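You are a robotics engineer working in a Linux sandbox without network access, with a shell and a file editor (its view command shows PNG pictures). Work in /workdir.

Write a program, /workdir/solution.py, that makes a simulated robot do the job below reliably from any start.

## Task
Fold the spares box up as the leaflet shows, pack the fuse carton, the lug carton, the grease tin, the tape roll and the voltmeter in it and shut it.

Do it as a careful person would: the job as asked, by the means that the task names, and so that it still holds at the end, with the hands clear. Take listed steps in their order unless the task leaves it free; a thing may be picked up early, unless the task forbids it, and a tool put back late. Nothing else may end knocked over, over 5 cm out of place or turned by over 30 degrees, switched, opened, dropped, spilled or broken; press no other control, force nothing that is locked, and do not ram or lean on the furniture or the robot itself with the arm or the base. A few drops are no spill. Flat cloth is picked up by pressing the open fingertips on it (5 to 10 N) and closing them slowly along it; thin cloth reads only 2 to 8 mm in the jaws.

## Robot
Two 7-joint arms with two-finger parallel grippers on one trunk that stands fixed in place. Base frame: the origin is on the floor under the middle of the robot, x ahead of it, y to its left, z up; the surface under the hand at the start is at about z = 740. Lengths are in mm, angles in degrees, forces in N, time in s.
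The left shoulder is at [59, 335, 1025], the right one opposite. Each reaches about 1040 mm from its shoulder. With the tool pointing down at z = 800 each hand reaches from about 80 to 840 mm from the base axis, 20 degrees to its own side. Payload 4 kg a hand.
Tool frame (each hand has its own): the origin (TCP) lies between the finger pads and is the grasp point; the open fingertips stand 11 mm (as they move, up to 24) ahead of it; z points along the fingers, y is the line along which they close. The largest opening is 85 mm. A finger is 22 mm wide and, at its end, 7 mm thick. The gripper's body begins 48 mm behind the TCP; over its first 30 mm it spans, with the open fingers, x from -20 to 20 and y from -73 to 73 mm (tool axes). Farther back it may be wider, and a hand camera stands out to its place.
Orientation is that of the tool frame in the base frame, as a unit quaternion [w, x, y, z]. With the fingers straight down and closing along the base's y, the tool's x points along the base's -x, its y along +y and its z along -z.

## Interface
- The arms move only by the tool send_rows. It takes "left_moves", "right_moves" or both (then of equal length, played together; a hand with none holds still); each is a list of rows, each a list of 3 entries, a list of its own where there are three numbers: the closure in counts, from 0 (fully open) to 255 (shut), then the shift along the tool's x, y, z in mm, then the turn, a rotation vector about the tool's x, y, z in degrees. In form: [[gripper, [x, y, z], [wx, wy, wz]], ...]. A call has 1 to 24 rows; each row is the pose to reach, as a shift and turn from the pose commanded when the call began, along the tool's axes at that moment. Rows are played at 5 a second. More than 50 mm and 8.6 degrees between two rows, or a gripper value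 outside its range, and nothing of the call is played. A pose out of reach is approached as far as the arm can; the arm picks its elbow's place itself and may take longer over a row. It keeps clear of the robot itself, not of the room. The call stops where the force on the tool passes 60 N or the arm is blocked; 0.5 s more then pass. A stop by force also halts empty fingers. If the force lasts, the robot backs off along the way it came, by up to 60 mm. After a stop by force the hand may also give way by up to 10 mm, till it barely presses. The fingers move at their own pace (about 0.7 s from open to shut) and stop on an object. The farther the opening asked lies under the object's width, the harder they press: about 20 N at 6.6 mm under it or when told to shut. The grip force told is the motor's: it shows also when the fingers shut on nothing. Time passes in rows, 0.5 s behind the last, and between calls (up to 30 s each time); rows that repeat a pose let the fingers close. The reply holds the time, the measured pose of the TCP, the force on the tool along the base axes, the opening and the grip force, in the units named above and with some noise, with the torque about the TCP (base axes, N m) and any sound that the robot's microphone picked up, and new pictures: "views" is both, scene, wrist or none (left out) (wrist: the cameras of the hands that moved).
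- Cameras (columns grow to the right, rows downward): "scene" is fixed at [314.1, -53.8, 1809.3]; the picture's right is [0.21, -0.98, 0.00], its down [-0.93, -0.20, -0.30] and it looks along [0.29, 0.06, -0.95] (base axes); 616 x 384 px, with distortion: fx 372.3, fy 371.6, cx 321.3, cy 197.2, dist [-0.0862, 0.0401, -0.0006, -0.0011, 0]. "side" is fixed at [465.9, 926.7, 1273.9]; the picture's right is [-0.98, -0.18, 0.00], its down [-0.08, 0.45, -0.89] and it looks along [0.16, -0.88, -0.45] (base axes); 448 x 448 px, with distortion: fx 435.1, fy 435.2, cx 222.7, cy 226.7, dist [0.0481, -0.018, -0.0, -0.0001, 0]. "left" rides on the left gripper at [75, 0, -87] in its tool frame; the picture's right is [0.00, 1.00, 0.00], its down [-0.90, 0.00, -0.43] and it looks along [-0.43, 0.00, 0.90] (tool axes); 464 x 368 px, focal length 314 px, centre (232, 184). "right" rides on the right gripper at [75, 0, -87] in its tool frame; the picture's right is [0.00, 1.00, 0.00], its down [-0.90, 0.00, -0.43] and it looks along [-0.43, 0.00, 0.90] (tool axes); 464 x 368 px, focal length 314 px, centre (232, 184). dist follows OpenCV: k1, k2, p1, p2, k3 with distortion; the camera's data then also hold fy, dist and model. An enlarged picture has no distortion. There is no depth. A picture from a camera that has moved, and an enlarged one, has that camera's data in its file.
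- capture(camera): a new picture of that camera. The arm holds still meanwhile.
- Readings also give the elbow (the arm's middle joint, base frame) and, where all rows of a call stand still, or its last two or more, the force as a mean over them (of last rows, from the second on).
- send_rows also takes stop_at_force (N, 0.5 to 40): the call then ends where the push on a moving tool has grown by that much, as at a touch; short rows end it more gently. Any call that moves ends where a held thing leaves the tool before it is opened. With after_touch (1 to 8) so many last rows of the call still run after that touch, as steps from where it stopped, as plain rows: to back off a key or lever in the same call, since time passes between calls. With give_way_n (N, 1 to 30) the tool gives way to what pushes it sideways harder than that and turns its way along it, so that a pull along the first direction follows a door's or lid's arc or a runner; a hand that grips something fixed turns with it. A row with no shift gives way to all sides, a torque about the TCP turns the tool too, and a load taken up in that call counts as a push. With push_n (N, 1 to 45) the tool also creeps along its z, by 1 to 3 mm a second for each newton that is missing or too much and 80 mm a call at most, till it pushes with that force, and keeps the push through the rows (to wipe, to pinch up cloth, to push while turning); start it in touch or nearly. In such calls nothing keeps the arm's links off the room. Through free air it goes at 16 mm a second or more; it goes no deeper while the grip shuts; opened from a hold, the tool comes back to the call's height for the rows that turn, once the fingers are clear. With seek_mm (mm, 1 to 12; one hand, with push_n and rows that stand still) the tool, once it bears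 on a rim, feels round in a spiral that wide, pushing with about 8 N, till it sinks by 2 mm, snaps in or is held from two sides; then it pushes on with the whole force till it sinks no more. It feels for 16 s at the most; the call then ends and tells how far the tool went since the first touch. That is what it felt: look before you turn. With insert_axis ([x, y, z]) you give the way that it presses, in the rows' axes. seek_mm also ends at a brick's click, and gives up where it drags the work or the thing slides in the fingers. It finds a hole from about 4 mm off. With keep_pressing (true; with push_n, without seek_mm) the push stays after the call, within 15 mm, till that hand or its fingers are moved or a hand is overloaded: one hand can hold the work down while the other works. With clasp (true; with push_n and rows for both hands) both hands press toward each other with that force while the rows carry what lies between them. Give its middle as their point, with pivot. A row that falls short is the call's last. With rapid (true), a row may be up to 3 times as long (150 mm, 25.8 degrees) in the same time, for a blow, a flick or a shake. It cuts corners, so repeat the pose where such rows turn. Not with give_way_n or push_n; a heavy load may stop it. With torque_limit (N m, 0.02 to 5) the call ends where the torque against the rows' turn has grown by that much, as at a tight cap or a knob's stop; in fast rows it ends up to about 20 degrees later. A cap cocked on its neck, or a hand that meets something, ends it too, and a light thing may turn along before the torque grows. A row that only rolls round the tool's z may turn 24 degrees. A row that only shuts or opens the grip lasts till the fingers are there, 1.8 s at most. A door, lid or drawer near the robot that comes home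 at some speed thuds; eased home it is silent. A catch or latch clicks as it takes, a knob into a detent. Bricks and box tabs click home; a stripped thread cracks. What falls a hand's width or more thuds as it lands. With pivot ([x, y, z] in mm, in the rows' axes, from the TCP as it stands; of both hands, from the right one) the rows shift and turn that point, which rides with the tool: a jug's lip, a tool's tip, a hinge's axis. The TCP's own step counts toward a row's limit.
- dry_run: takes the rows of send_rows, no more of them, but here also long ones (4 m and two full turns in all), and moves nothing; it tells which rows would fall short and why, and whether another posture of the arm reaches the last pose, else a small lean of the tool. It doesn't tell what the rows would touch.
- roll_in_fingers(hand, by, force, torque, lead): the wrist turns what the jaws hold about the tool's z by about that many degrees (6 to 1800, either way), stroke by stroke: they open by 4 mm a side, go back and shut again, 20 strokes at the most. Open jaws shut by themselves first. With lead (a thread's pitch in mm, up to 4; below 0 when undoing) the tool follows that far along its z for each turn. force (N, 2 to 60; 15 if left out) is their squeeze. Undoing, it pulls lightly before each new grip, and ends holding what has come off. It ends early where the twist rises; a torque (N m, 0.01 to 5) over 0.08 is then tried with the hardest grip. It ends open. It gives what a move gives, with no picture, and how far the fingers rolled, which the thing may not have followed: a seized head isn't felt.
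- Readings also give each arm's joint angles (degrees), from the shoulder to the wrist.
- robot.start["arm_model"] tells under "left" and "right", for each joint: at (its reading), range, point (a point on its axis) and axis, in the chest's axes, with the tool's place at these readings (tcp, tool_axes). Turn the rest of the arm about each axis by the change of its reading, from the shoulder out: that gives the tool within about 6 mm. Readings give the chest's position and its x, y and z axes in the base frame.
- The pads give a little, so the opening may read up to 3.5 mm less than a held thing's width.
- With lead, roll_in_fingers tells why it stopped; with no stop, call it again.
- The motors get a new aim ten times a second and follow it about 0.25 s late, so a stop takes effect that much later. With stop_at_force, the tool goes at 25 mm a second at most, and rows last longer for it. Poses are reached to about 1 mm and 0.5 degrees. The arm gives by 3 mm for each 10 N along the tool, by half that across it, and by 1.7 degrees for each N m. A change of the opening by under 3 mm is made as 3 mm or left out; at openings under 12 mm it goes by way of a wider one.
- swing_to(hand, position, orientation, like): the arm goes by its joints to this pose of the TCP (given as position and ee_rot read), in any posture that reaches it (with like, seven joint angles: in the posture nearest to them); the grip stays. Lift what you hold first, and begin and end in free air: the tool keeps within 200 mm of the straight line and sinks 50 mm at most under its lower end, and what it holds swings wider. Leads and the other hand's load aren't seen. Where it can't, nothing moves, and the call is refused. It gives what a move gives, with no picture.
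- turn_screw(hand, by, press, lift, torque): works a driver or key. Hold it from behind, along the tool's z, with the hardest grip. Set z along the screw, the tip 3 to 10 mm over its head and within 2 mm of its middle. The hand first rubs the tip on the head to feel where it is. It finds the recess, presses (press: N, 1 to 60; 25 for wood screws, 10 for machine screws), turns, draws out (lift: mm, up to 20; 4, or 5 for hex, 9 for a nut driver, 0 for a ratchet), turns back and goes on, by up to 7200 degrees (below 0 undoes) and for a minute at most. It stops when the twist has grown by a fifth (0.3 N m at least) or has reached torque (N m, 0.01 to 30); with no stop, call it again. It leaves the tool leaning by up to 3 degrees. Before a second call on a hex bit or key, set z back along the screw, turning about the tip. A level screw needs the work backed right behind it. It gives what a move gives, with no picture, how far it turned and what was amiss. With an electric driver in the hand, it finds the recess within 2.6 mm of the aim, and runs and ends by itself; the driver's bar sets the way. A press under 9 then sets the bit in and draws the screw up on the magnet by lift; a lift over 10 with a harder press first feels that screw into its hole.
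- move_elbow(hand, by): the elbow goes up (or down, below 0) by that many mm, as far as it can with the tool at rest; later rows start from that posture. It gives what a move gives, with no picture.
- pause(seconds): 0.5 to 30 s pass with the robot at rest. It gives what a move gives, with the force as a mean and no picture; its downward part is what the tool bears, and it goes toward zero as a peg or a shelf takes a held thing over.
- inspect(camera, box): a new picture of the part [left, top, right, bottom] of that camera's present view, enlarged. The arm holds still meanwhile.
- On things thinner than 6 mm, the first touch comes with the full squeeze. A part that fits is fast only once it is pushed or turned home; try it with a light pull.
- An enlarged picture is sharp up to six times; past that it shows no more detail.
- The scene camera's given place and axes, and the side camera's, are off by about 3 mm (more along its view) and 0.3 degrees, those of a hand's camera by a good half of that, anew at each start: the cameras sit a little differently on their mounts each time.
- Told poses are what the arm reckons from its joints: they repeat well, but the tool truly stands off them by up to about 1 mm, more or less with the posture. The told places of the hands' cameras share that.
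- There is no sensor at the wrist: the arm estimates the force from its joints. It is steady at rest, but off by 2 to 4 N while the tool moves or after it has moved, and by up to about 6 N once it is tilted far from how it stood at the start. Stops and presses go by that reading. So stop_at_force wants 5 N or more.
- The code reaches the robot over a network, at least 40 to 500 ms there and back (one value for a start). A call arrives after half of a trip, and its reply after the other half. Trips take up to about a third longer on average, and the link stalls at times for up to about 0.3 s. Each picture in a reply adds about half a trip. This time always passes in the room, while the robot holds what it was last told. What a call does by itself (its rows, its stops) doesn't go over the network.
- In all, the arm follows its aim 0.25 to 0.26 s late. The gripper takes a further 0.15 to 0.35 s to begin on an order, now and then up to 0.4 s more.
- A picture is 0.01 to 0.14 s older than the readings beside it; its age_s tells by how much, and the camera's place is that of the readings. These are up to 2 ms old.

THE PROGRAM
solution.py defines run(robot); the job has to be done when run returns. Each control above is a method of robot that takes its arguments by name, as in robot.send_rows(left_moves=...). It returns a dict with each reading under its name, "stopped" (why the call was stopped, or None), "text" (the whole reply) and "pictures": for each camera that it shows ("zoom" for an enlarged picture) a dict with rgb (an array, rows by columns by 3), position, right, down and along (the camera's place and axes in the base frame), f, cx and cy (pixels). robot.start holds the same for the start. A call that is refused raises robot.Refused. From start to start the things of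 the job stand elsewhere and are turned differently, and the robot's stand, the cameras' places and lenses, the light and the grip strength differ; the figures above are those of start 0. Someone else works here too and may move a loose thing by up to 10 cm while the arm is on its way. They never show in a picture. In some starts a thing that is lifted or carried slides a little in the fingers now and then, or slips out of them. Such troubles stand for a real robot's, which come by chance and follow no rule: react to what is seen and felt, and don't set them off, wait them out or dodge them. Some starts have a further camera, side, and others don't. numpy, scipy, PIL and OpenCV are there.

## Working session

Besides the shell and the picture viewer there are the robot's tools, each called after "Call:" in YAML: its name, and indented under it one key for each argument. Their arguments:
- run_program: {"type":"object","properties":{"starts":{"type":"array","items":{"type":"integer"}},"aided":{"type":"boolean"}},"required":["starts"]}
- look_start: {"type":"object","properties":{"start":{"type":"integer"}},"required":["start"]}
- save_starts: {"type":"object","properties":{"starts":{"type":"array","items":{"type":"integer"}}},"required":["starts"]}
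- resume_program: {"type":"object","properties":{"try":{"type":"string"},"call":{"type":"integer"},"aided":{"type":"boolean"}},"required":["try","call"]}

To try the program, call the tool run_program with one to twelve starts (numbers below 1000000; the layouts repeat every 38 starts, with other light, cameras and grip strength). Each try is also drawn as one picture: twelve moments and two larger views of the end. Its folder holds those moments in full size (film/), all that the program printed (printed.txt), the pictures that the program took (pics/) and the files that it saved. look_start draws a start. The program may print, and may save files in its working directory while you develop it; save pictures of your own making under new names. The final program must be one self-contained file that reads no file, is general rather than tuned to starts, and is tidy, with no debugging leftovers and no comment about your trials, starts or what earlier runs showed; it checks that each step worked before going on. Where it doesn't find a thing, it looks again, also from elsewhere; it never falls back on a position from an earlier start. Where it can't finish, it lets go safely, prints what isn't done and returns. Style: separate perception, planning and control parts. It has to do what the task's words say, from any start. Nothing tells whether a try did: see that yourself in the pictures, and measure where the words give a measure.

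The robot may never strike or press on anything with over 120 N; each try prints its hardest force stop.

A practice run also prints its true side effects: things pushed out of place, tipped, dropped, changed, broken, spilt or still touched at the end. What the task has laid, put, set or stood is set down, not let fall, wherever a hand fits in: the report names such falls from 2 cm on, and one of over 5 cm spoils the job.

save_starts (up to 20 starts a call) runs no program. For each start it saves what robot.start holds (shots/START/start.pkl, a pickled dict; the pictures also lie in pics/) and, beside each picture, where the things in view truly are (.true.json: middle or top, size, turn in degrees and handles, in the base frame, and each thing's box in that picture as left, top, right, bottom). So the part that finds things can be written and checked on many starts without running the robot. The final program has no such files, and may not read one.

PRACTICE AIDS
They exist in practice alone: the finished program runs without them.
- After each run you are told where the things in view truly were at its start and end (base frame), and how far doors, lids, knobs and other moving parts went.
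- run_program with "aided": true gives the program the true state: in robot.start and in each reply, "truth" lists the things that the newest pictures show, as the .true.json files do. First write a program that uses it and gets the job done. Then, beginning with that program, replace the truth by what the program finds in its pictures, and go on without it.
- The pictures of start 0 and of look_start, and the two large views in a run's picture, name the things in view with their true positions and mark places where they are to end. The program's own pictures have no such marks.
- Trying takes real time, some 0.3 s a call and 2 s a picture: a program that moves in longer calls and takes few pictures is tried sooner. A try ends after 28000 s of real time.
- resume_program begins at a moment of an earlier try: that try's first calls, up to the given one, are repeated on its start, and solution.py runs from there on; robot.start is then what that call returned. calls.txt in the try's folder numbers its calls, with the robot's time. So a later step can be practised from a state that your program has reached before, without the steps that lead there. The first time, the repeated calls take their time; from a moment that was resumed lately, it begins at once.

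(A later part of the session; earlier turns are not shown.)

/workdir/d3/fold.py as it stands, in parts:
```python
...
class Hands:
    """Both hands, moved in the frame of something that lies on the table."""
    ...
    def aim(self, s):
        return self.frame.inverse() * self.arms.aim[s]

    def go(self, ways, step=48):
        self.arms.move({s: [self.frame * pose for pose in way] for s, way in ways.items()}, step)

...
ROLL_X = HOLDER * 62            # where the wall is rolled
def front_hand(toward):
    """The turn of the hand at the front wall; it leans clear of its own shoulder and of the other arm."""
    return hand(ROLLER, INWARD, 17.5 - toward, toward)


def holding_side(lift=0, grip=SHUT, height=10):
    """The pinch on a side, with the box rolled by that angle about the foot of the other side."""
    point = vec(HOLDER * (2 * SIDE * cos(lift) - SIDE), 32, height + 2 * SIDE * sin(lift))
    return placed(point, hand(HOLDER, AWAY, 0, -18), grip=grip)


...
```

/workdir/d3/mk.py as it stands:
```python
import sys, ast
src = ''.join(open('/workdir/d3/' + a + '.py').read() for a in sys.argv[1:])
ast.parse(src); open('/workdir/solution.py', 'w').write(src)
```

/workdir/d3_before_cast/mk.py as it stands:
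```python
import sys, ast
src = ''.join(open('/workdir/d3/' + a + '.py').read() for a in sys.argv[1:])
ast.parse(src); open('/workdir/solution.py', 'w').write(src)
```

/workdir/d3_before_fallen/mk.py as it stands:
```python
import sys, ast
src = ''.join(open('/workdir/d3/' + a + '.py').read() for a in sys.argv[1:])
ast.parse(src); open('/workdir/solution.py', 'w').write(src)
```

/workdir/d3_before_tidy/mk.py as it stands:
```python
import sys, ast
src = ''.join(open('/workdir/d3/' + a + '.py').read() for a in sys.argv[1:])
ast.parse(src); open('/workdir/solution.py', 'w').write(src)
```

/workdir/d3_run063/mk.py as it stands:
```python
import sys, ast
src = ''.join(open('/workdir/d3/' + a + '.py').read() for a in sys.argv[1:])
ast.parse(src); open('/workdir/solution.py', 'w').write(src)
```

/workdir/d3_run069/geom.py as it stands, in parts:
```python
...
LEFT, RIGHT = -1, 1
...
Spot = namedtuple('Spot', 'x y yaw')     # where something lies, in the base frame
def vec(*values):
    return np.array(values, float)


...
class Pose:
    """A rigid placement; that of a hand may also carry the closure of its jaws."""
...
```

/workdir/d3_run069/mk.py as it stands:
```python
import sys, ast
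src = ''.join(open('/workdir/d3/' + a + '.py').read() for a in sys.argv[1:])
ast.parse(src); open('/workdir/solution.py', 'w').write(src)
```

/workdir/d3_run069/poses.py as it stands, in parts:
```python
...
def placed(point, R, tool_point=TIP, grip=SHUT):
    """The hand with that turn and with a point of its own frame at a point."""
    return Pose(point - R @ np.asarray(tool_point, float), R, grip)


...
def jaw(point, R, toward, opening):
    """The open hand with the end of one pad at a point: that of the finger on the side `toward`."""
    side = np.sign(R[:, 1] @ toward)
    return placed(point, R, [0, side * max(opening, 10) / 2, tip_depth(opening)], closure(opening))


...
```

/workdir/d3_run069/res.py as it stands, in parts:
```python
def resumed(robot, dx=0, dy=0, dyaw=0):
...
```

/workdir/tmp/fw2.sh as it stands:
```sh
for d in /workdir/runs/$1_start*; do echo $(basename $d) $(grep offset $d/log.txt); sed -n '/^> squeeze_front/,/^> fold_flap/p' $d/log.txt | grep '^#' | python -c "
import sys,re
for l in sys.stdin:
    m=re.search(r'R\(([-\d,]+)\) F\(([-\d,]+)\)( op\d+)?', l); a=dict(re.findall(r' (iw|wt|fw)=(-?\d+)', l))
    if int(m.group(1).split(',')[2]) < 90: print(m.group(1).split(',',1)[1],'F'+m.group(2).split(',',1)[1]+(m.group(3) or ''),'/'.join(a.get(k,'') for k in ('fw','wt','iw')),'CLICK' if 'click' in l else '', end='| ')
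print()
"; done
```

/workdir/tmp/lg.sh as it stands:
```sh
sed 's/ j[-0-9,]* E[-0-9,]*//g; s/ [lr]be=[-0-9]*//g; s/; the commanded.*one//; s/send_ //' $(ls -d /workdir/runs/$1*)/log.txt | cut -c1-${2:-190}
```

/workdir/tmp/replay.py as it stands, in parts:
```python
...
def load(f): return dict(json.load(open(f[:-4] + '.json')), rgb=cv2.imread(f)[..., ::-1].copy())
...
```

Call:
run_program:
  starts: [174,52,75,153,137,165]
  aided: true

```text
start 174: the program ran to its end; ended at 239 s after 101 calls; force stops 0; side effects: none; picture: runs/077_start174/film.png
truly, at the start (base frame, mm): spares box middle [427.0, -103.0, 741.0], turned -88.0 degrees; fuse carton middle [301.0, 156.0, 749.0], turned 49.0 degrees; spares box inside top [429.0, -103.0, 743.0], turned -88.0 degrees; lug carton middle [526.0, 138.0, 750.0], turned 157.0 degrees; grease tin middle [423.0, 106.0, 749.0], turned 167.0 degrees; tape roll middle [319.0, -334.0, 749.0], turned 117.0 degrees; voltmeter middle [438.0, -432.0, 750.0], turned 118.0 degrees; spares box right side middle [432.0, -227.0, 741.0], turned to 0.0 degrees (shut 90.0, open 0.0); spares box right back ear middle [528.0, -222.0, 741.0], turned to 0.0 degrees (shut 90.0, open 0.0); spares box right front ear middle [333.0, -231.0, 741.0], turned to -0.0 degrees (shut 90.0, open 0.0); spares box left side middle [422.0, 21.0, 741.0], turned to 0.0 degrees (shut 90.0, open 0.0); spares box right lid wing middle [623.0, -209.0, 741.0], turned to 0.0 degrees (shut 90.0, open 0.0); spares box left back ear middle [518.0, 25.0, 741.0], turned to 0.0 degrees (shut 90.0, open 0.0); spares box back wall middle [524.0, -99.0, 741.0], turned to -0.0 degrees (shut 90.0, open 0.0); spares box left front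 ear middle [323.0, 17.0, 741.0], turned to -0.0 degrees (shut 90.0, open 0.0); spares box front wall middle [330.0, -107.0, 741.0], turned to -0.0 degrees (shut 90.0, open 0.0)
truly, at the end (base frame, mm): spares box middle [485.0, -162.0, 741.0], turned -90.0 degrees; fuse carton middle [301.0, 156.0, 749.0], turned 49.0 degrees; spares box inside top [487.0, -162.0, 743.0], turned -90.0 degrees; lug carton middle [526.0, 138.0, 750.0], turned 157.0 degrees; grease tin middle [423.0, 106.0, 749.0], turned 167.0 degrees; tape roll middle [319.0, -334.0, 749.0], turned 117.0 degrees; voltmeter middle [438.0, -432.0, 750.0], turned 118.0 degrees; spares box right back ear middle [557.0, -238.0, 764.0], turned to 87.9 degrees (shut 90.0, open 0.0); spares box left back ear middle [557.0, -86.0, 764.0], turned to 87.4 degrees (shut 90.0, open 0.0); spares box left side middle [485.0, -60.0, 764.0], turned to 90.1 degrees (shut 90.0, open 0.0); spares box right side middle [486.0, -264.0, 764.0], turned to 89.4 degrees (shut 90.0, open 0.0); spares box right front ear middle [415.0, -235.0, 764.0], turned to 89.6 degrees (shut 90.0, open 0.0); spares box left front ear middle [414.0, -89.0, 764.0], turned to 89.6 degrees (shut 90.0, open 0.0); spares box wall top middle [414.0, -162.0, 786.0], turned to 91.0 degrees (shut 90.0, open 0.0); spares box back wall middle [582.0, -162.0, 742.0], turned to 0.0 degrees (shut 90.0, open 0.0); spares box right lid wing middle [677.0, -275.0, 742.0], turned to 1.3 degrees (shut 90.0, open 0.0)
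truly, parts that move: spares box right side turns from 90 (shut) to 0 (open) degrees: 0 at the start, -0.1 to 146.9 on the way, 89.4 at the end; spares box right back ear turns from 90 (shut) to 0 (open) degrees: 0 at the start, -28.6 to 152.5 on the way, 87.9 at the end; spares box right front ear turns from 90 (shut) to 0 (open) degrees: -0 at the start, -28.6 to 152.1 on the way, 89.6 at the end; spares box left side turns from 90 (shut) to 0 (open) degrees: 0 at the start, 0 to 146.7 on the way, 90.1 at the end; spares box right lid wing turns from 90 (shut) to 0 (open) degrees: 0 at the start, 0 to 1.5 on the way, 1.3 at the end; spares box left back ear turns from 90 (shut) to 0 (open) degrees: 0 at the start, -27.9 to 152.9 on the way, 87.4 at the end; spares box back wall turns from 90 (shut) to 0 (open) degrees: -0 at the start, -0 to 6 on the way, 0 at the end; spares box left front ear turns from 90 (shut) to 0 (open) degrees: -0 at the start, -27.9 to 153.2 on the way, 89.6 at the end
#75 182s send_ L(-102,32,9) F(-0,2,0) op3 j-35,21,84,-46 E425,172,1161 R(-64,-65,12) F(0,-1,1) op21 j-47,48,23,24 E365,-397,1307 lfe=90 ls=90 lbe=87 iw=77 fw=88 wt=86 rfe=90 B483,-161,742/-90/0 stopped in row 15 (right hand): the held thing left the tool; the commanded pose is now the measured one
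#92 220s send_ L(-101,33,9) F(-1,4,-2) op3 j-35,21,84,-46 E426,172,1159 R(-63,-67,11) F(1,-1,1) op18 j-49,50,25,22 E370,-406,1299 lfe=90 ls=90 lbe=87 iw=91 fw=89 wt=77 rfe=90 B485,-160,743/-90/1 stopped in row 14 (right hand): the held thing left the tool; the commanded pose is now the measured one
locked 4

start 52: the program ran to its end; ended at 218 s after 83 calls; force stops 0; side effects: none; picture: runs/077_start52/film.png
truly, at the start (base frame, mm): spares box middle [578.0, -54.0, 741.0], turned -122.0 degrees; fuse carton middle [526.0, 195.0, 749.0], turned 166.0 degrees; spares box inside top [579.0, -54.0, 743.0], turned -122.0 degrees; lug carton middle [487.0, 292.0, 750.0], turned 45.0 degrees; grease tin middle [708.0, 192.0, 749.0], turned -16.0 degrees; tape roll middle [584.0, -288.0, 749.0], turned -77.0 degrees; voltmeter middle [658.0, -382.0, 750.0], turned -11.0 degrees; spares box left front ear middle [558.0, 104.0, 741.0], turned to -0.0 degrees (shut 90.0, open 0.0); spares box inner wall middle [452.0, 24.0, 741.0], turned to 0.0 degrees (shut 90.0, open 0.0); spares box wall top middle [473.0, 11.0, 741.0], turned to -0.0 degrees (shut 90.0, open 0.0); spares box front wall middle [496.0, -3.0, 741.0], turned to -0.0 degrees (shut 90.0, open 0.0); spares box left side middle [643.0, 52.0, 741.0], turned to 0.0 degrees (shut 90.0, open 0.0); spares box right side middle [513.0, -159.0, 741.0], turned to 0.0 degrees (shut 90.0, open 0.0); spares box left back ear middle [725.0, 1.0, 741.0], turned to 0.0 degrees (shut 90.0, open 0.0); spares box right back ear middle [595.0, -209.0, 741.0], turned to 0.0 degrees (shut 90.0, open 0.0); spares box right front ear middle [428.0, -107.0, 741.0], turned to -0.0 degrees (shut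 90.0, open 0.0)
truly, at the end (base frame, mm): spares box middle [494.0, -60.0, 741.0], turned -91.0 degrees; fuse carton middle [526.0, 195.0, 749.0], turned 166.0 degrees; spares box inside top [495.0, -60.0, 743.0], turned -91.0 degrees; lug carton middle [487.0, 292.0, 750.0], turned 45.0 degrees; grease tin middle [708.0, 192.0, 749.0], turned -16.0 degrees; tape roll middle [584.0, -288.0, 749.0], turned -77.0 degrees; voltmeter middle [658.0, -382.0, 750.0], turned -11.0 degrees; spares box right back ear middle [564.0, -137.0, 764.0], turned to 88.2 degrees (shut 90.0, open 0.0); spares box left back ear middle [566.0, 16.0, 764.0], turned to 88.0 degrees (shut 90.0, open 0.0); spares box left side middle [495.0, 42.0, 764.0], turned to 89.8 degrees (shut 90.0, open 0.0); spares box right side middle [493.0, -162.0, 764.0], turned to 89.1 degrees (shut 90.0, open 0.0); spares box right front ear middle [422.0, -132.0, 764.0], turned to 89.6 degrees (shut 90.0, open 0.0); spares box left front ear middle [423.0, 14.0, 764.0], turned to 89.6 degrees (shut 90.0, open 0.0); spares box wall top middle [423.0, -59.0, 787.0], turned to 87.9 degrees (shut 90.0, open 0.0); spares box back wall middle [590.0, -61.0, 742.0], turned to 0.0 degrees (shut 90.0, open 0.0); spares box left lid wing middle [686.0, 53.0, 742.0], turned to 1.2 degrees (shut 90.0, open 0.0)
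truly, parts that move: spares box left front ear turns from 90 (shut) to 0 (open) degrees: -0 at the start, -28 to 153.4 on the way, 89.6 at the end; spares box inner wall turns from 90 (shut) to 0 (open) degrees: 0 at the start, 0 to 109.4 on the way, 91.2 at the end; spares box wall top turns from 90 (shut) to 0 (open) degrees: -0 at the start, -0 to 91.6 on the way, 87.9 at the end; spares box front wall turns from 90 (shut) to 0 (open) degrees: -0 at the start, -0 to 90.8 on the way, 89.3 at the end; spares box left side turns from 90 (shut) to 0 (open) degrees: 0 at the start, -0.2 to 146.8 on the way, 89.8 at the end; spares box right side turns from 90 (shut) to 0 (open) degrees: 0 at the start, -0.1 to 146.7 on the way, 89.1 at the end; spares box left back ear turns from 90 (shut) to 0 (open) degrees: 0 at the start, -27.9 to 151.7 on the way, 88 at the end; spares box right back ear turns from 90 (shut) to 0 (open) degrees: 0 at the start, -27.9 to 152.3 on the way, 88.2 at the end
locked 4

start 75: the program ran to its end; ended at 227 s after 103 calls; force stops 0; side effects: none; picture: runs/077_start75/film.png
truly, at the start (base frame, mm): spares box middle [526.0, 6.0, 741.0], turned -97.0 degrees; fuse carton middle [423.0, 236.0, 749.0], turned 136.0 degrees; spares box inside top [528.0, 6.0, 743.0], turned -97.0 degrees; lug carton middle [685.0, 242.0, 750.0], turned 65.0 degrees; grease tin middle [516.0, 264.0, 749.0], turned -108.0 degrees; tape roll middle [499.0, -290.0, 749.0], turned -110.0 degrees; voltmeter middle [388.0, -213.0, 750.0], turned 110.0 degrees; spares box right side middle [510.0, -117.0, 741.0], turned to 0.0 degrees (shut 90.0, open 0.0); spares box right back ear middle [605.0, -129.0, 741.0], turned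 to 0.0 degrees (shut 90.0, open 0.0); spares box right front ear middle [411.0, -104.0, 741.0], turned to -0.0 degrees (shut 90.0, open 0.0); spares box left side middle [542.0, 129.0, 741.0], turned to 0.0 degrees (shut 90.0, open 0.0); spares box left front ear middle [444.0, 142.0, 741.0], turned to -0.0 degrees (shut 90.0, open 0.0); spares box left back ear middle [637.0, 116.0, 741.0], turned to 0.0 degrees (shut 90.0, open 0.0); spares box right lid wing middle [701.0, -132.0, 741.0], turned to 0.0 degrees (shut 90.0, open 0.0); leaflet middle [890.0, 379.0, 873.0], turned -87.0 degrees; spares box front wall middle [430.0, 19.0, 741.0], turned to -0.0 degrees (shut 90.0, open 0.0)
truly, at the end (base frame, mm): spares box middle [499.0, -42.0, 741.0], turned -91.0 degrees; fuse carton middle [423.0, 236.0, 749.0], turned 136.0 degrees; spares box inside top [500.0, -42.0, 743.0], turned -91.0 degrees; lug carton middle [685.0, 242.0, 750.0], turned 65.0 degrees; grease tin middle [516.0, 264.0, 749.0], turned -108.0 degrees; tape roll middle [499.0, -290.0, 749.0], turned -110.0 degrees; voltmeter middle [417.0, -339.0, 750.0], turned 110.0 degrees; spares box right back ear middle [570.0, -120.0, 764.0], turned to 87.3 degrees (shut 90.0, open 0.0); spares box left back ear middle [571.0, 33.0, 764.0], turned to 87.5 degrees (shut 90.0, open 0.0); spares box right side middle [497.0, -144.0, 764.0], turned to 89.2 degrees (shut 90.0, open 0.0); spares box left side middle [500.0, 59.0, 764.0], turned to 90.0 degrees (shut 90.0, open 0.0); spares box right front ear middle [427.0, -115.0, 764.0], turned to 89.6 degrees (shut 90.0, open 0.0); spares box left front ear middle [429.0, 32.0, 764.0], turned to 89.6 degrees (shut 90.0, open 0.0); spares box wall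 top middle [428.0, -41.0, 787.0], turned to 89.0 degrees (shut 90.0, open 0.0); spares box back wall middle [595.0, -44.0, 742.0], turned to 0.1 degrees (shut 90.0, open 0.0); spares box right lid wing middle [688.0, -159.0, 742.0], turned to 1.3 degrees (shut 90.0, open 0.0)
truly, parts that move: spares box right side turns from 90 (shut) to 0 (open) degrees: 0 at the start, -0.1 to 146.7 on the way, 89.2 at the end; spares box right back ear turns from 90 (shut) to 0 (open) degrees: 0 at the start, -27.9 to 151.2 on the way, 87.3 at the end; spares box right front ear turns from 90 (shut) to 0 (open) degrees: -0 at the start, -27.9 to 151.6 on the way, 89.6 at the end; spares box left side turns from 90 (shut) to 0 (open) degrees: 0 at the start, -0.1 to 147.2 on the way, 90 at the end; spares box left front ear turns from 90 (shut) to 0 (open) degrees: -0 at the start, -29.9 to 152.5 on the way, 89.6 at the end; spares box left back ear turns from 90 (shut) to 0 (open) degrees: 0 at the start, -29.9 to 152.5 on the way, 87.5 at the end; spares box right lid wing turns from 90 (shut) to 0 (open) degrees: 0 at the start, 0 to 1.5 on the way, 1.3 at the end; spares box front wall turns from 90 (shut) to 0 (open) degrees: -0 at the start, -0 to 90.8 on the way, 89.3 at the end
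locked 0

start 153: the program ran to its end; ended at 201 s after 81 calls; force stops 0; side effects: none; picture: runs/077_start153/film.png
truly, at the start (base frame, mm): spares box middle [597.0, -42.0, 741.0], turned -76.0 degrees; fuse carton middle [528.0, 201.0, 749.0], turned -132.0 degrees; spares box inside top [598.0, -41.0, 743.0], turned -76.0 degrees; lug carton middle [637.0, 292.0, 750.0], turned 78.0 degrees; grease tin middle [713.0, 220.0, 749.0], turned 22.0 degrees; tape roll middle [481.0, -308.0, 749.0], turned -82.0 degrees; voltmeter middle [756.0, -270.0, 750.0], turned -36.0 degrees; spares box left side middle [566.0, 78.0, 741.0], turned to 0.0 degrees (shut 90.0, open 0.0); spares box left front ear middle [470.0, 54.0, 741.0], turned to -0.0 degrees (shut 90.0, open 0.0); spares box right front ear middle [531.0, -186.0, 741.0], turned to -0.0 degrees (shut 90.0, open 0.0); spares box left back ear middle [659.0, 102.0, 741.0], turned to 0.0 degrees (shut 90.0, open 0.0); spares box right side middle [627.0, -162.0, 741.0], turned to 0.0 degrees (shut 90.0, open 0.0); spares box wall top middle [478.0, -72.0, 741.0], turned to -0.0 degrees (shut 90.0, open 0.0); spares box inner wall middle [453.0, -78.0, 741.0], turned to 0.0 degrees (shut 90.0, open 0.0); spares box front wall middle [503.0, -66.0, 741.0], turned to -0.0 degrees (shut 90.0, open 0.0); spares box left lid wing middle [754.0, 116.0, 741.0], turned to 0.0 degrees (shut 90.0, open 0.0)
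truly, at the end (base frame, mm): spares box middle [500.0, -63.0, 741.0], turned -90.0 degrees; fuse carton middle [528.0, 201.0, 749.0], turned -132.0 degrees; spares box inside top [502.0, -63.0, 743.0], turned -90.0 degrees; lug carton middle [637.0, 292.0, 750.0], turned 78.0 degrees; grease tin middle [713.0, 220.0, 749.0], turned 22.0 degrees; tape roll middle [481.0, -308.0, 749.0], turned -82.0 degrees; voltmeter middle [756.0, -270.0, 750.0], turned -36.0 degrees; spares box right back ear middle [572.0, -139.0, 764.0], turned to 87.3 degrees (shut 90.0, open 0.0); spares box left back ear middle [571.0, 13.0, 764.0], turned to 88.4 degrees (shut 90.0, open 0.0); spares box left side middle [499.0, 38.0, 764.0], turned to 89.8 degrees (shut 90.0, open 0.0); spares box right side middle [500.0, -165.0, 764.0], turned to 89.3 degrees (shut 90.0, open 0.0); spares box left front ear middle [429.0, 9.0, 764.0], turned to 89.6 degrees (shut 90.0, open 0.0); spares box right front ear middle [429.0, -137.0, 764.0], turned to 89.6 degrees (shut 90.0, open 0.0); spares box wall top middle [429.0, -64.0, 786.0], turned to 90.8 degrees (shut 90.0, open 0.0); spares box back wall middle [597.0, -63.0, 742.0], turned to 0.1 degrees (shut 90.0, open 0.0); spares box right lid wing middle [692.0, -176.0, 742.0], turned to 1.3 degrees (shut 90.0, open 0.0)
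truly, parts that move: spares box left side turns from 90 (shut) to 0 (open) degrees: 0 at the start, -0.1 to 146.7 on the way, 89.8 at the end; spares box left front ear turns from 90 (shut) to 0 (open) degrees: -0 at the start, -27.9 to 151 on the way, 89.6 at the end; spares box right front ear turns from 90 (shut) to 0 (open) degrees: -0 at the start, -28.5 to 151.6 on the way, 89.6 at the end; spares box left back ear turns from 90 (shut) to 0 (open) degrees: 0 at the start, -27.9 to 152.8 on the way, 88.4 at the end; spares box right side turns from 90 (shut) to 0 (open) degrees: 0 at the start, -0.2 to 146.9 on the way, 89.3 at the end; spares box wall top turns from 90 (shut) to 0 (open) degrees: -0 at the start, -0 to 96.3 on the way, 90.8 at the end; spares box inner wall turns from 90 (shut) to 0 (open) degrees: 0 at the start, 0 to 108.8 on the way, 88.3 at the end; spares box front wall turns from 90 (shut) to 0 (open) degrees: -0 at the start, -0 to 90.8 on the way, 89.3 at the end
locked -4

start 137: the program ran to its end; ended at 289 s after 146 calls; force stops 0; side effects: none; picture: runs/077_start137/film.png
truly, at the start (base frame, mm): spares box middle [633.0, -25.0, 741.0], turned 105.0 degrees; fuse carton middle [573.0, 242.0, 749.0], turned 114.0 degrees; spares box inside top [632.0, -26.0, 743.0], turned 105.0 degrees; lug carton middle [399.0, 223.0, 750.0], turned 36.0 degrees; grease tin middle [694.0, 214.0, 749.0], turned -19.0 degrees; tape roll middle [384.0, -280.0, 749.0], turned 174.0 degrees; voltmeter middle [515.0, -303.0, 750.0], turned -104.0 degrees; spares box left lid wing middle [479.0, -185.0, 741.0], turned to 0.0 degrees (shut 90.0, open 0.0); spares box left back ear middle [573.0, -170.0, 741.0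], turned to 0.0 degrees (shut 90.0, open 0.0); spares box lid middle [452.0, -74.0, 741.0], turned to 0.0 degrees (shut 90.0, open 0.0); spares box back wall middle [540.0, -50.0, 741.0], turned to -0.0 degrees (shut 90.0, open 0.0); spares box left side middle [666.0, -145.0, 741.0], turned to 0.0 degrees (shut 90.0, open 0.0); spares box lid flap middle [367.0, -97.0, 741.0], turned to 0.0 degrees (shut 90.0, open 0.0); spares box right back ear middle [508.0, 69.0, 741.0], turned to 0.0 degrees (shut 90.0, open 0.0); spares box right side middle [601.0, 95.0, 741.0], turned to 0.0 degrees (shut 90.0, open 0.0); spares box right lid wing middle [419.0, 35.0, 741.0], turned to 0.0 degrees (shut 90.0, open 0.0)
truly, at the end (base frame, mm): spares box middle [496.0, -100.0, 742.0], turned -90.0 degrees; fuse carton middle [573.0, 242.0, 749.0], turned 114.0 degrees; spares box inside top [498.0, -100.0, 743.0], turned -90.0 degrees; lug carton middle [399.0, 223.0, 750.0], turned 36.0 degrees; grease tin middle [694.0, 214.0, 749.0], turned -19.0 degrees; tape roll middle [385.0, -320.0, 749.0], turned 173.0 degrees; voltmeter middle [506.0, -380.0, 750.0], turned -104.0 degrees; spares box right back ear middle [569.0, -176.0, 764.0], turned to 85.7 degrees (shut 90.0, open 0.0); spares box left back ear middle [567.0, -23.0, 764.0], turned to 87.9 degrees (shut 90.0, open 0.0); spares box right side middle [496.0, -201.0, 764.0], turned to 89.1 degrees (shut 90.0, open 0.0); spares box left side middle [496.0, 2.0, 764.0], turned to 89.8 degrees (shut 90.0, open 0.0); spares box right front ear middle [425.0, -173.0, 764.0], turned to 89.6 degrees (shut 90.0, open 0.0); spares box left front ear middle [425.0, -27.0, 764.0], turned to 89.6 degrees (shut 90.0, open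 0.0); spares box wall top middle [425.0, -100.0, 787.0], turned to 87.3 degrees (shut 90.0, open 0.0); spares box back wall middle [593.0, -99.0, 742.0], turned to 0.0 degrees (shut 90.0, open 0.0); spares box left lid wing middle [687.0, 15.0, 742.0], turned to 1.2 degrees (shut 90.0, open 0.0)
truly, parts that move: spares box left lid wing turns from 90 (shut) to 0 (open) degrees: 0 at the start, 0 to 1.4 on the way, 1.2 at the end; spares box left back ear turns from 90 (shut) to 0 (open) degrees: 0 at the start, -27.3 to 152.6 on the way, 87.9 at the end; spares box lid turns from 90 (shut) to 0 (open) degrees: 0 at the start, -0.1 to 0.2 on the way, 0 at the end; spares box back wall turns from 90 (shut) to 0 (open) degrees: -0 at the start, -0.2 to 6 on the way, 0 at the end; spares box left side turns from 90 (shut) to 0 (open) degrees: 0 at the start, -0.1 to 146 on the way, 89.8 at the end; spares box lid flap turns from 90 (shut) to 0 (open) degrees: 0 at the start, -0.1 to 0 on the way, -0.1 at the end; spares box right back ear turns from 90 (shut) to 0 (open) degrees: 0 at the start, -35.4 to 149 on the way, 85.7 at the end; spares box right side turns from 90 (shut) to 0 (open) degrees: 0 at the start, -0.1 to 148.6 on the way, 89.1 at the end
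locked 5

start 165: the program ran to its end; ended at 325 s after 136 calls; force stops 0; side effects: none; picture: runs/077_start165/film.png
truly, at the start (base frame, mm): spares box middle [589.0, -6.0, 741.0], turned -145.0 degrees; fuse carton middle [425.0, 455.0, 749.0], turned -85.0 degrees; spares box inside top [590.0, -7.0, 743.0], turned -145.0 degrees; lug carton middle [538.0, 328.0, 750.0], turned -56.0 degrees; grease tin middle [426.0, 209.0, 749.0], turned -67.0 degrees; tape roll middle [328.0, 86.0, 749.0], turned 4.0 degrees; voltmeter middle [366.0, -142.0, 750.0], turned 131.0 degrees; spares box right side middle [487.0, -76.0, 741.0], turned to 0.0 degrees (shut 90.0, open 0.0); leaflet middle [785.0, 381.0, 873.0], turned -95.0 degrees; spares box right back ear middle [542.0, -155.0, 741.0], turned to 0.0 degrees (shut 90.0, open 0.0); spares box right front ear middle [431.0, 6.0, 741.0], turned to -0.0 degrees (shut 90.0, open 0.0); spares box front wall middle [534.0, 74.0, 741.0], turned to -0.0 degrees (shut 90.0, open 0.0); spares box back wall middle [644.0, -85.0, 741.0], turned to -0.0 degrees (shut 90.0, open 0.0); spares box right lid wing middle [604.0, -228.0, 741.0], turned to 0.0 degrees (shut 90.0, open 0.0); spares box wall top middle [519.0, 95.0, 741.0], turned to -0.0 degrees (shut 90.0, open 0.0); spares box inner wall middle [505.0, 116.0, 741.0], turned to 0.0 degrees (shut 90.0, open 0.0)
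truly, at the end (base frame, mm): spares box middle [504.0, -86.0, 741.0], turned -90.0 degrees; fuse carton middle [425.0, 455.0, 749.0], turned -85.0 degrees; spares box inside top [506.0, -86.0, 743.0], turned -90.0 degrees; lug carton middle [538.0, 328.0, 750.0], turned -56.0 degrees; grease tin middle [426.0, 209.0, 749.0], turned -67.0 degrees; tape roll middle [328.0, 86.0, 749.0], turned 4.0 degrees; voltmeter middle [327.0, -269.0, 750.0], turned 131.0 degrees; spares box right back ear middle [576.0, -162.0, 764.0], turned to 87.2 degrees (shut 90.0, open 0.0); spares box left back ear middle [576.0, -10.0, 764.0], turned to 88.1 degrees (shut 90.0, open 0.0); spares box right side middle [504.0, -187.0, 764.0], turned to 89.0 degrees (shut 90.0, open 0.0); spares box left side middle [504.0, 16.0, 764.0], turned to 89.7 degrees (shut 90.0, open 0.0); spares box right front ear middle [433.0, -159.0, 764.0], turned to 89.6 degrees (shut 90.0, open 0.0); spares box left front ear middle [433.0, -12.0, 764.0], turned to 89.6 degrees (shut 90.0, open 0.0); spares box wall top middle [433.0, -85.0, 787.0], turned to 86.3 degrees (shut 90.0, open 0.0); spares box back wall middle [601.0, -86.0, 742.0], turned to 0.2 degrees (shut 90.0, open 0.0); spares box right lid wing middle [695.0, -200.0, 742.0], turned to 1.3 degrees (shut 90.0, open 0.0)
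truly, parts that move: spares box right side turns from 90 (shut) to 0 (open) degrees: 0 at the start, -0.1 to 147.3 on the way, 89 at the end; spares box right back ear turns from 90 (shut) to 0 (open) degrees: 0 at the start, -30.2 to 150.7 on the way, 87.2 at the end; spares box right front ear turns from 90 (shut) to 0 (open) degrees: -0 at the start, -30.2 to 153.4 on the way, 89.6 at the end; spares box front wall turns from 90 (shut) to 0 (open) degrees: -0 at the start, -0 to 90.8 on the way, 89.3 at the end; spares box back wall turns from 90 (shut) to 0 (open) degrees: -0 at the start, -0.2 to 6 on the way, 0.2 at the end; spares box right lid wing turns from 90 (shut) to 0 (open) degrees: 0 at the start, 0 to 1.5 on the way, 1.3 at the end; spares box wall top turns from 90 (shut) to 0 (open) degrees: -0 at the start, -0 to 93.1 on the way, 86.3 at the end; spares box inner wall turns from 90 (shut) to 0 (open) degrees: 0 at the start, 0 to 112.1 on the way, 92.7 at the end
#123 297s send_ L(-103,33,10) F(1,0,2) op3 j-30,17,80,-39 E431,220,1190 R(-65,-58,7) F(-1,2,-1) op37 j-47,46,29,20 E393,-343,1281 lfe=90 ls=90 lbe=88 iw=91 fw=88 wt=50 rfe=89 B503,-85,742/-90/0 stopped in row 4 (right hand): the held thing left the tool; the commanded pose is now the measured one
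locked 4
```

```bash
cd /workdir; sh tmp/fw2.sh 077; sh tmp/lg.sh 077_start165 200 | sed -n '/^> roll_front/,/^> press_tabs/p' | head -24; sh tmp/lg.sh 077_start174 200 | sed -n '/^> roll_front/,/^> press_tabs/p' | head -14
```

```text
077_start137 offset 5
-54,9 F-4,5 op44 90/88/43 | -70,10 F-1,-4 op12 90/70/107 | -71,10 F-2,-2 op10 90/71/109 | -71,7 F-2,14 op9 90/79/102 | -71,7 F1,0 op45 90/79/100 | -73,63 F1,0 89/87/92 CLICK| -70,63 F1,0 89/87/92 | 
077_start153 offset -4
-60,8 F3,2 op43 88/96/46 | -72,11 F8,0 op10 90/71/109 | -72,11 F7,18 op10 90/72/108 | -79,7 F1,-1 op46 90/80/99 | -70,63 F1,-2 89/91/88 CLICK| -69,64 F0,-1 89/91/88 | 
077_start165 offset 4
-52,7 F-2,-1 op52 85/68/38 | -60,8 F7,-9 op47 78/13/103 | -61,9 F6,-8 op47 78/13/104 | -121,89 F1,0 op60 42/28/54 | -119,88 F1,0 op80 42/28/54 | -184,9 F1,1 42/28/54 | -184,9 F1,1 42/28/54 | -152,9 F1,-0 42/28/54 | -29,36 F-0,-0 48/35/55 | -33,17 F-1,1 45/35/56 | -33,17 F-1,0 44/35/56 | -56,7 F-1,1 op43 88/52/79 | -58,7 F2,-1 op37 88/50/91 | -71,10 F4,-1 op9 90/68/112 | -71,10 F5,18 op9 90/68/112 | -71,10 F3,24 op9 90/69/111 | -71,9 F2,29 op9 90/71/109 | -71,8 F1,31 op9 90/74/106 | -71,7 F-1,37 op9 90/79/102 | -71,6 F-2,42 op9 90/80/100 CLICK| -76,6 F0,-1 op45 90/79/100 | -71,63 F-1,-1 89/86/93 | -71,63 F-0,-1 89/86/93 | 
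077_start174 offset 4
-53,8 F-3,5 op45 89/87/42 | -65,12 F-1,1 op21 88/86/77 | -67,12 F2,3 op18 89/78/89 | -67,12 F2,3 op18 89/77/91 | -120,88 F1,0 op60 51/49/51 | -120,88 F0,0 op80 51/49/51 | -55,8 F-3,4 op42 89/65/69 | -67,11 F-1,1 op18 89/77/91 | -72,11 F0,0 op9 90/71/109 | -72,7 F2,13 op9 90/78/102 | -71,7 F1,19 op9 90/80/100 CLICK| -75,7 F-1,-1 op46 89/80/99 | -71,64 F-2,-0 89/91/88 | -70,63 F-2,-0 89/91/88 | 
077_start52 offset 4
-54,9 F-2,4 op44 89/89/42 | -69,12 F1,3 op14 89/71/103 | -70,11 F-2,4 op9 90/71/109 | -71,9 F-1,18 op9 90/79/102 | -72,7 F0,0 op45 90/79/100 | -73,63 F-0,0 89/88/91 CLICK| -69,63 F-0,0 89/88/91 | 
077_start75 offset 0
-56,7 F1,3 op42 88/92/44 | -71,11 F2,1 op9 90/70/110 | -71,11 F3,20 op9 90/71/109 | -76,7 F-0,2 op45 90/78/100 | -71,63 F-1,2 89/89/90 CLICK| -71,63 F-0,1 89/89/90 | 
> roll_front_wall
#95 219s L(-102,33,9) F(2,1,1) op50 R(-52,-184,9) F(3,2,0) ls=80 lfe=87 B498,-80,741/-90/0 
#96 220s L(-102,33,10) F(2,2,1) op3 R(-53,-184,9) F(4,2,0) ls=90 lfe=87 B498,-81,742/-90/0 
#97 224s L(-102,33,10) F(-2,0,23) op3 R(-58,-156,8) F(3,-3,-0) ls=90 iw=8 wt=9 lfe=87 fw=15 rfe=88 B502,-82,741/-89/0 
#98 229s L(-102,34,10) F(-2,1,22) op3 R(-75,-29,39) F(-0,-1,3) ls=90 lfe=96 iw=46 wt=66 fw=91 rfe=96 B502,-82,741/-89/0 
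#99 231s L(-102,35,10) F(-2,1,22) op3 R(-75,-31,20) F(-1,1,2) ls=90 lfe=90 iw=45 wt=91 fw=90 rfe=93 B501,-82,741/-89/0 
#100 234s pause L(-103,33,10) F(-1,1,22) op3 R(-75,-32,20) F(-1,1,2) ls=90 lfe=90 iw=43 wt=93 fw=90 rfe=92 B501,-82,741/-90/0 
#101 236s L(-102,33,10) F(-1,1,22) op3 R(-63,-111,95) F(2,1,1) ls=90 iw=22 wt=51 lfe=87 fw=51 rfe=88 B501,-82,741/-90/0 
offset 4
> squeeze_front_wall
#102 241s L(-102,34,10) F(-1,1,22) op3 R(-65,-52,7) F(0,-2,-1) op52 lfe=89 ls=90 iw=38 fw=85 wt=68 rfe=89 B502,-82,741/-89/0 
#103 246s L(-102,34,10) F(-1,-1,23) op3 R(-64,-60,8) F(-1,7,-9) op47 lfe=89 ls=90 iw=103 fw=78 wt=13 rfe=88 B498,-83,743/-90/1 
#104 249s L(-102,33,10) F(-1,-1,23) op3 R(-64,-61,9) F(0,6,-8) op47 lfe=89 ls=90 iw=104 fw=78 wt=13 rfe=88 B498,-83,744/-90/1 
#105 253s L(-103,32,10) F(1,2,20) op3 R(-66,-121,89) F(2,1,0) op60 ls=90 iw=54 lfe=87 wt=28 fw=42 rfe=88 B503,-83,741/-90/0 
> withdraw
#106 255s L(-103,33,10) F(2,1,0) op23 R(-66,-119,88) F(2,1,0) op80 ls=85 iw=54 lfe=87 wt=28 fw=42 rfe=88 B502,-83,741/-90/0 
#107 256s L(-105,39,30) F(1,3,1) op23 R(-69,-134,120) F(2,1,-1) op80 ls=85 iw=54 lfe=87 wt=28 fw=42 B502,-83,741/-90/0 
#108 258s L(-103,39,131) F(2,3,0) op23 R(-69,-134,130) F(2,1,0) op80 iw=54 ls=85 wt=28 lfe=87 fw=42 rfe=88 B502,-83,741/-90/0 
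#109 261s L(-104,40,131) F(2,3,-0) op23 R(97,58,190) F(-0,-0,-2) ls=85 lfe=87 rs=84 iw=54 fw=42 B502,-83,741/-90/0 
#110 265s L(-102,57,190) F(0,-1,-1) R(97,58,190) F(-0,-0,-1) rs=84 ls=85 rfe=88 lfe=87 iw=54 B502,-83,741/-90/0 
  drift 0.5 0.4
look17 #112 265s/535 look_at_box B(503,-83,270)e(1,0,0) True q75 fw=28/42 wt=48/28 iw=97/54 ls=86/85 rs=84/84 clicks=0 [0.5]
#113 267s swing L(-103,57,191) F(0,-1,-2) R(97,58,190) F(-0,-0,-1) rs=84 ls=85 rfe=88 lfe=87 iw=54 B502,-83,741/-90/0 
#114 269s swing L(-103,57,191) F(0,-0,-2) R(97,58,190) F(-2,-0,-0) rs=84 ls=85 rfe=88 lfe=87 iw=54 B502,-83,741/-90/0 
> roll_front_wall
#67 159s L(-103,33,10) F(-0,3,1) op50 R(-53,-184,9) F(1,2,1) ls=78 lfe=87 B479,-160,741/-90/0 
#68 160s L(-102,32,9) F(-1,3,0) op3 R(-54,-185,9) F(1,2,1) ls=90 lfe=87 B480,-160,742/-90/0 
#69 163s L(-101,32,9) F(-5,0,19) op3 R(-57,-158,9) F(1,-5,1) ls=90 iw=8 wt=10 lfe=87 fw=15 rfe=87 B484,-161,741/-89/0 
#70 168s L(-101,33,9) F(-3,2,19) op3 R(-75,-30,39) F(-0,0,6) ls=90 lfe=96 iw=52 wt=62 fw=91 rfe=96 B484,-161,741/-89/0 
#71 170s L(-101,33,9) F(-3,2,19) op3 R(-75,-33,20) F(-0,-0,3) ls=90 lfe=90 iw=51 wt=87 fw=90 rfe=92 B484,-161,741/-89/0 
#72 172s pause L(-101,33,9) F(-3,2,19) op3 R(-75,-34,20) F(-0,-0,3) ls=90 lfe=90 iw=49 wt=90 fw=89 rfe=91 B484,-161,741/-89/0 
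#73 174s L(-101,33,9) F(-3,2,18) op3 R(-66,-113,95) F(0,0,0) ls=90 iw=26 wt=48 lfe=87 fw=50 rfe=87 B484,-161,741/-89/0 
offset 4
> squeeze_front_wall
#74 179s L(-101,33,9) F(-3,2,18) op3 R(-65,-53,8) F(0,-3,5) op45 lfe=90 ls=90 iw=42 fw=89 wt=87 rfe=90 B484,-161,741/-89/0 
#75 182s L(-102,32,9) F(-0,2,0) op3 R(-64,-65,12) F(0,-1,1) op21 lfe=90 ls=90 iw=77 fw=88 wt=86 rfe=90 B483,-161,742/-90/0 stopped in row 15 (right hand): the held thing left the tool
#76 185s L(-101,32,8) F(-2,2,18) op3 R(-64,-67,12) F(-1,2,3) op18 lfe=90 ls=90 iw=89 fw=89 wt=78 rfe=90 B483,-161,741/-90/0 
#77 188s L(-102,32,8) F(-2,2,18) op3 R(-65,-67,12) F(-1,2,3) op18 lfe=90 ls=90 iw=91 fw=89 wt=77 rfe=90 B483,-162,741/-90/0 
```

```bash
cd /workdir; grep -B1 -A0 'swing' runs/077_start165/log.txt | grep look | tail -3 | cut -c1-150; grep 'look_at_box' runs/077_start165/log.txt | tail -3 | cut -c1-120; cat tmp/replay.py | head -30; python - <<'E'
import pickle,glob
d=pickle.load(open('/workdir/runs/077_start165/look17.pkl','rb')); print(d['prior']['box'])
E
cat > d3/r2.py <<'E'

def run(robot):
    job = resumed(robot); arms = job.arms; e = job.eyes
    import pickle
    e.box = Spot(*pickle.load(open('/workdir/runs/077_start165/look17.pkl','rb'))['prior']['box']) if 0 else Spot(498.5, -80, 270.2)
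    hands = Hands(arms, job.hands.frame * Pose([0, 4, 0], np.eye(3)))
    def at(y, z, lean, opening=42):
        return jaw(vec(ROLL_X, y, z + abs(2.5 - lean / 7)), front_hand(lean), -Y, opening)
    arms.aim[LEFT] = job.hands.frame * holding_side(height=-4)
    catch = [at(y, z, 25) for y, z in ((-140, 80), (-135, 60), (-125, 45), (-110, 42), (-95, 42), (-84, 42), (-76, 41))]
    sink = [at(-75.3, *step) for step in ((36, 22), (31, 18), (27, 14), (23, 10), (18, 6), (13, 3), (9, 0), (6, 0))]
    for pose in catch + sink: hands.go({RIGHT: [pose]})
E
python d3/mk.py geom model see poses plan ctrl fold job dbg dbg2 res r2
```

```text
look16 #92 208s/414 look_at_box B(499,-80,270)e(1,-0,0) True q78 rs=78/79 rfe=88/88 rbe=88/87 clicks=0 [0.3]
look17 #112 265s/535 look_at_box B(503,-83,270)e(1,0,0) True q75 fw=28/42 wt=48/28 iw=97/54 ls=86/85 rs=84/84 clicks=0 [0.5]
look16 #92 208s/414 look_at_box B(499,-80,270)e(1,-0,0) True q78 rs=78/79 rfe=88/88 rbe=88/87 clicks=0 [0.3]
look17 #112 265s/535 look_at_box B(503,-83,270)e(1,0,0) True q75 fw=28/42 wt=48/28 iw=97/54 ls=86/85 rs=84/84 clicks=0 [
look18 #136 324s/671 look_at_box B(505,-86,270)e(1,-0,-0) True q77 fw=87/89 wt=82/86 iw=97/93 ls=89/90 rs=90/89 clicks=2
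"""replay.py run_start: the program on the mock with the saved pictures of a try; prints each look."""
import sys, json, glob, os, cv2; sys.path.insert(0, '/workdir/d3')
from mock import *
d = f'/workdir/runs/{sys.argv[1]}'; DIR = sys.argv[2] if len(sys.argv) > 2 else 'd3'
exec(''.join(open(f'/workdir/{DIR}/{n}.py').read() for n in ('geom', 'model', 'see', 'poses', 'plan', 'ctrl', 'fold', 'job')))
def load(f): return dict(json.load(open(f[:-4] + '.json')), rgb=cv2.imread(f)[..., ::-1].copy())
F = sorted(glob.glob(d + '/pics/*.png'))
m = Mock(int(d.split('start')[1]) % 38)
m.start['pictures'] = {f.split('_')[-1][:-4]: load(f) for f in F if '/000_' in f}
Q = [f for f in F if '/000_' not in f]
def capture(camera):
    if not Q: sys.exit()
    f = Q.pop(0); assert camera in f.split('/')[-1], (camera, f); m.last = f.split('/')[-1]
    return dict(pictures={camera: load(f)})
m.capture = capture
Carrier.holds = lambda s: True
Arms.force = lambda a, s: vec(0, 0, 20)
for n in ('look_at_box', 'calibrate'):
    def w(n=n, f=getattr(Eyes, n)):
        def g(e, *a):
            r = f(e, *a); print(m.last, n, r, np.round(e.box, 2), {''.join(x[0] for x in k.split()): round(v) for k, v in e.angles.items()} if a else e.mounts); return r
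        setattr(Eyes, n, g)
    w()
run(m)
(np.float64(499.25), np.float64(-80.5), np.float64(270.19999999999993))
```

Call:
resume_program:
  try: "077_start165"
  call: 101
  aided: true

```text
start 165: the program ran to its end; ended at 255 s after 19 calls; force stops 0; side effects: spares front is still touched; spares inner is still touched; spares left side is still touched; picture: runs/078_start165/film.png
truly, at the start (base frame, mm): spares box middle [589.0, -6.0, 741.0], turned -145.0 degrees; fuse carton middle [425.0, 455.0, 749.0], turned -85.0 degrees; spares box inside top [590.0, -7.0, 743.0], turned -145.0 degrees; lug carton middle [538.0, 328.0, 750.0], turned -56.0 degrees; grease tin middle [426.0, 209.0, 749.0], turned -67.0 degrees; tape roll middle [328.0, 86.0, 749.0], turned 4.0 degrees; voltmeter middle [366.0, -142.0, 750.0], turned 131.0 degrees; spares box right side middle [487.0, -76.0, 741.0], turned to 0.0 degrees (shut 90.0, open 0.0); leaflet middle [785.0, 381.0, 873.0], turned -95.0 degrees; spares box right back ear middle [542.0, -155.0, 741.0], turned to 0.0 degrees (shut 90.0, open 0.0); spares box right front ear middle [431.0, 6.0, 741.0], turned to -0.0 degrees (shut 90.0, open 0.0); spares box front wall middle [534.0, 74.0, 741.0], turned to -0.0 degrees (shut 90.0, open 0.0); spares box back wall middle [644.0, -85.0, 741.0], turned to -0.0 degrees (shut 90.0, open 0.0); spares box right lid wing middle [604.0, -228.0, 741.0], turned to 0.0 degrees (shut 90.0, open 0.0); spares box wall top middle [519.0, 95.0, 741.0], turned to -0.0 degrees (shut 90.0, open 0.0); spares box inner wall middle [505.0, 116.0, 741.0], turned to 0.0 degrees (shut 90.0, open 0.0)
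truly, at the end (base frame, mm): spares box middle [500.0, -83.0, 742.0], turned -90.0 degrees; fuse carton middle [425.0, 455.0, 749.0], turned -85.0 degrees; spares box inside top [502.0, -82.0, 743.0], turned -90.0 degrees; lug carton middle [538.0, 328.0, 750.0], turned -56.0 degrees; grease tin middle [426.0, 209.0, 749.0], turned -67.0 degrees; tape roll middle [328.0, 86.0, 749.0], turned 4.0 degrees; voltmeter middle [327.0, -269.0, 750.0], turned 131.0 degrees; spares box left front ear middle [429.0, -10.0, 764.0], turned to 89.6 degrees (shut 90.0, open 0.0); spares box left side middle [500.0, 19.0, 764.0], turned to 89.8 degrees (shut 90.0, open 0.0); spares box left back ear middle [572.0, -6.0, 764.0], turned to 88.2 degrees (shut 90.0, open 0.0); spares box inner wall middle [449.0, -83.0, 772.0], turned to 39.4 degrees (shut 90.0, open 0.0); spares box front wall middle [426.0, -83.0, 765.0], turned to 89.1 degrees (shut 90.0, open 0.0); spares box wall top middle [429.0, -83.0, 787.0], turned to 92.9 degrees (shut 90.0, open 0.0); spares box back wall middle [597.0, -82.0, 742.0], turned to 0.2 degrees (shut 90.0, open 0.0); spares box right front ear middle [430.0, -156.0, 765.0], turned to 90.3 degrees (shut 90.0, open 0.0); spares box left lid wing middle [691.0, 32.0, 742.0], turned to 1.2 degrees (shut 90.0, open 0.0)
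truly, parts that move: spares box right side turns from 90 (shut) to 0 (open) degrees: 0 at the start, -0.1 to 147.3 on the way, 78.9 at the end; spares box right back ear turns from 90 (shut) to 0 (open) degrees: 0 at the start, -30.2 to 150.7 on the way, 87.4 at the end; spares box right front ear turns from 90 (shut) to 0 (open) degrees: -0 at the start, -30.2 to 153.4 on the way, 90.3 at the end; spares box front wall turns from 90 (shut) to 0 (open) degrees: -0 at the start, -0 to 90.8 on the way, 89.1 at the end; spares box back wall turns from 90 (shut) to 0 (open) degrees: -0 at the start, -0.2 to 6 on the way, 0.2 at the end; spares box right lid wing turns from 90 (shut) to 0 (open) degrees: 0 at the start, 0 to 1.5 on the way, 1.4 at the end; spares box wall top turns from 90 (shut) to 0 (open) degrees: -0 at the start, -0 to 94.7 on the way, 92.9 at the end; spares box inner wall turns from 90 (shut) to 0 (open) degrees: 0 at the start, 0 to 45.9 on the way, 39.4 at the end
#18 254s send_ L(-103,33,10) F(1,0,3) op3 j-30,18,79,-40 E431,223,1193 R(-65,-55,6) F(1,1,-0) op43 j-47,46,30,20 E396,-341,1279 lfe=90 ls=90 lbe=88 iw=39 fw=88 wt=95 rfe=90 B500,-83,742/-90/0 stopped in row 1 (right hand): the held thing left the tool; the commanded pose is now the measured one
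```

```bash
cd /workdir; sh tmp/lg.sh 078 150 | sed 's/L([-0-9,]*) F([-0-9,]*) op3 //; s/ [lr]fe=[0-9]*//g; s/ [lr]s=[0-9]*//g'
```

```text
#4 238s R(-65,-120,87) F(1,1,0) op42 iw=22 wt=51 fw=51 B501,-82,741/-90/0 
#5 239s R(-66,-115,68) F(3,0,1) op42 iw=22 wt=51 fw=51 B501,-82,741/-90/0 
#6 240s R(-66,-105,53) F(2,1,1) op42 iw=24 wt=58 fw=52 B501,-82,741/-90/0 
#7 241s R(-66,-90,50) F(2,0,1) op42 wt=64 iw=25 fw=63 B501,-82,741/-90/0 
#8 242s R(-65,-74,51) F(2,1,0) op42 wt=64 iw=24 fw=73 B501,-82,741/-90/0 
#9 243s R(-66,-64,50) F(2,-2,1) op43 iw=25 wt=63 fw=78 B501,-82,741/-90/0 
#10 244s R(-66,-57,49) F(2,-3,2) op43 wt=57 iw=24 fw=88 B501,-82,741/-90/0 
#11 245s R(-66,-55,44) F(2,-0,2) op43 wt=62 iw=25 fw=90 B501,-82,741/-90/0 
#12 246s R(-65,-54,36) F(0,-1,2) op43 wt=71 iw=29 fw=90 B501,-82,741/-90/0 
#13 247s R(-64,-54,32) F(-0,-0,2) op43 wt=77 iw=31 fw=90 B501,-82,741/-90/0 
#14 248s R(-64,-54,27) F(1,-2,4) op43 wt=83 iw=33 fw=90 B501,-82,741/-90/0 
#15 249s R(-65,-54,20) F(0,-2,3) op43 iw=36 wt=90 fw=90 B501,-82,741/-90/0 
#16 250s R(-65,-54,16) F(-1,-2,3) op43 iw=37 wt=94 fw=90 B501,-82,741/-90/0 
#17 252s R(-65,-54,10) F(0,-2,2) op43 iw=38 wt=95 fw=89 B501,-82,741/-90/0 
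#18 254s R(-65,-55,6) F(1,1,-0) op43 iw=39 fw=88 wt=95 B500,-83,742/-90/0 stopped in row 1 (right hand)
#19 254s R(-65,-55,6) F(1,-1,-2) op43 iw=39 fw=89 wt=93 B500,-83,742/-90/0 
```

```bash
cd /workdir; cat > d3/r2.py <<'E'

def run(robot):
    job = resumed(robot); arms = job.arms; e = job.eyes
    e.box = Spot(499.25, -80.5, 270.2)
    hands = Hands(arms, job.hands.frame * Pose([0, 4, 0], np.eye(3)))
    def at(y, z, lean, opening=42):
        return jaw(vec(ROLL_X, y, z + abs(2.5 - lean / 7)), front_hand(lean), -Y, opening)
    arms.aim[LEFT] = job.hands.frame * holding_side(height=-4)
    arms.aim[RIGHT] = job.hands.frame * placed(vec(ROLL_X, -110, 95), front_hand(20))
    catch = [at(y, z, 25) for y, z in ((-140, 80), (-135, 60), (-125, 45), (-110, 42), (-95, 42), (-84, 42), (-76, 41))]
    sink = [at(-75.3, *step) for step in ((36, 22), (31, 18), (27, 14), (23, 10), (18, 6), (13, 3), (9, 0), (6, 0))]
    hands.go({RIGHT: catch[:7]})
    hands.go({RIGHT: sink})
E
python d3/mk.py geom model see poses plan ctrl fold job dbg dbg2 res r2
```

```text
(no output)
```

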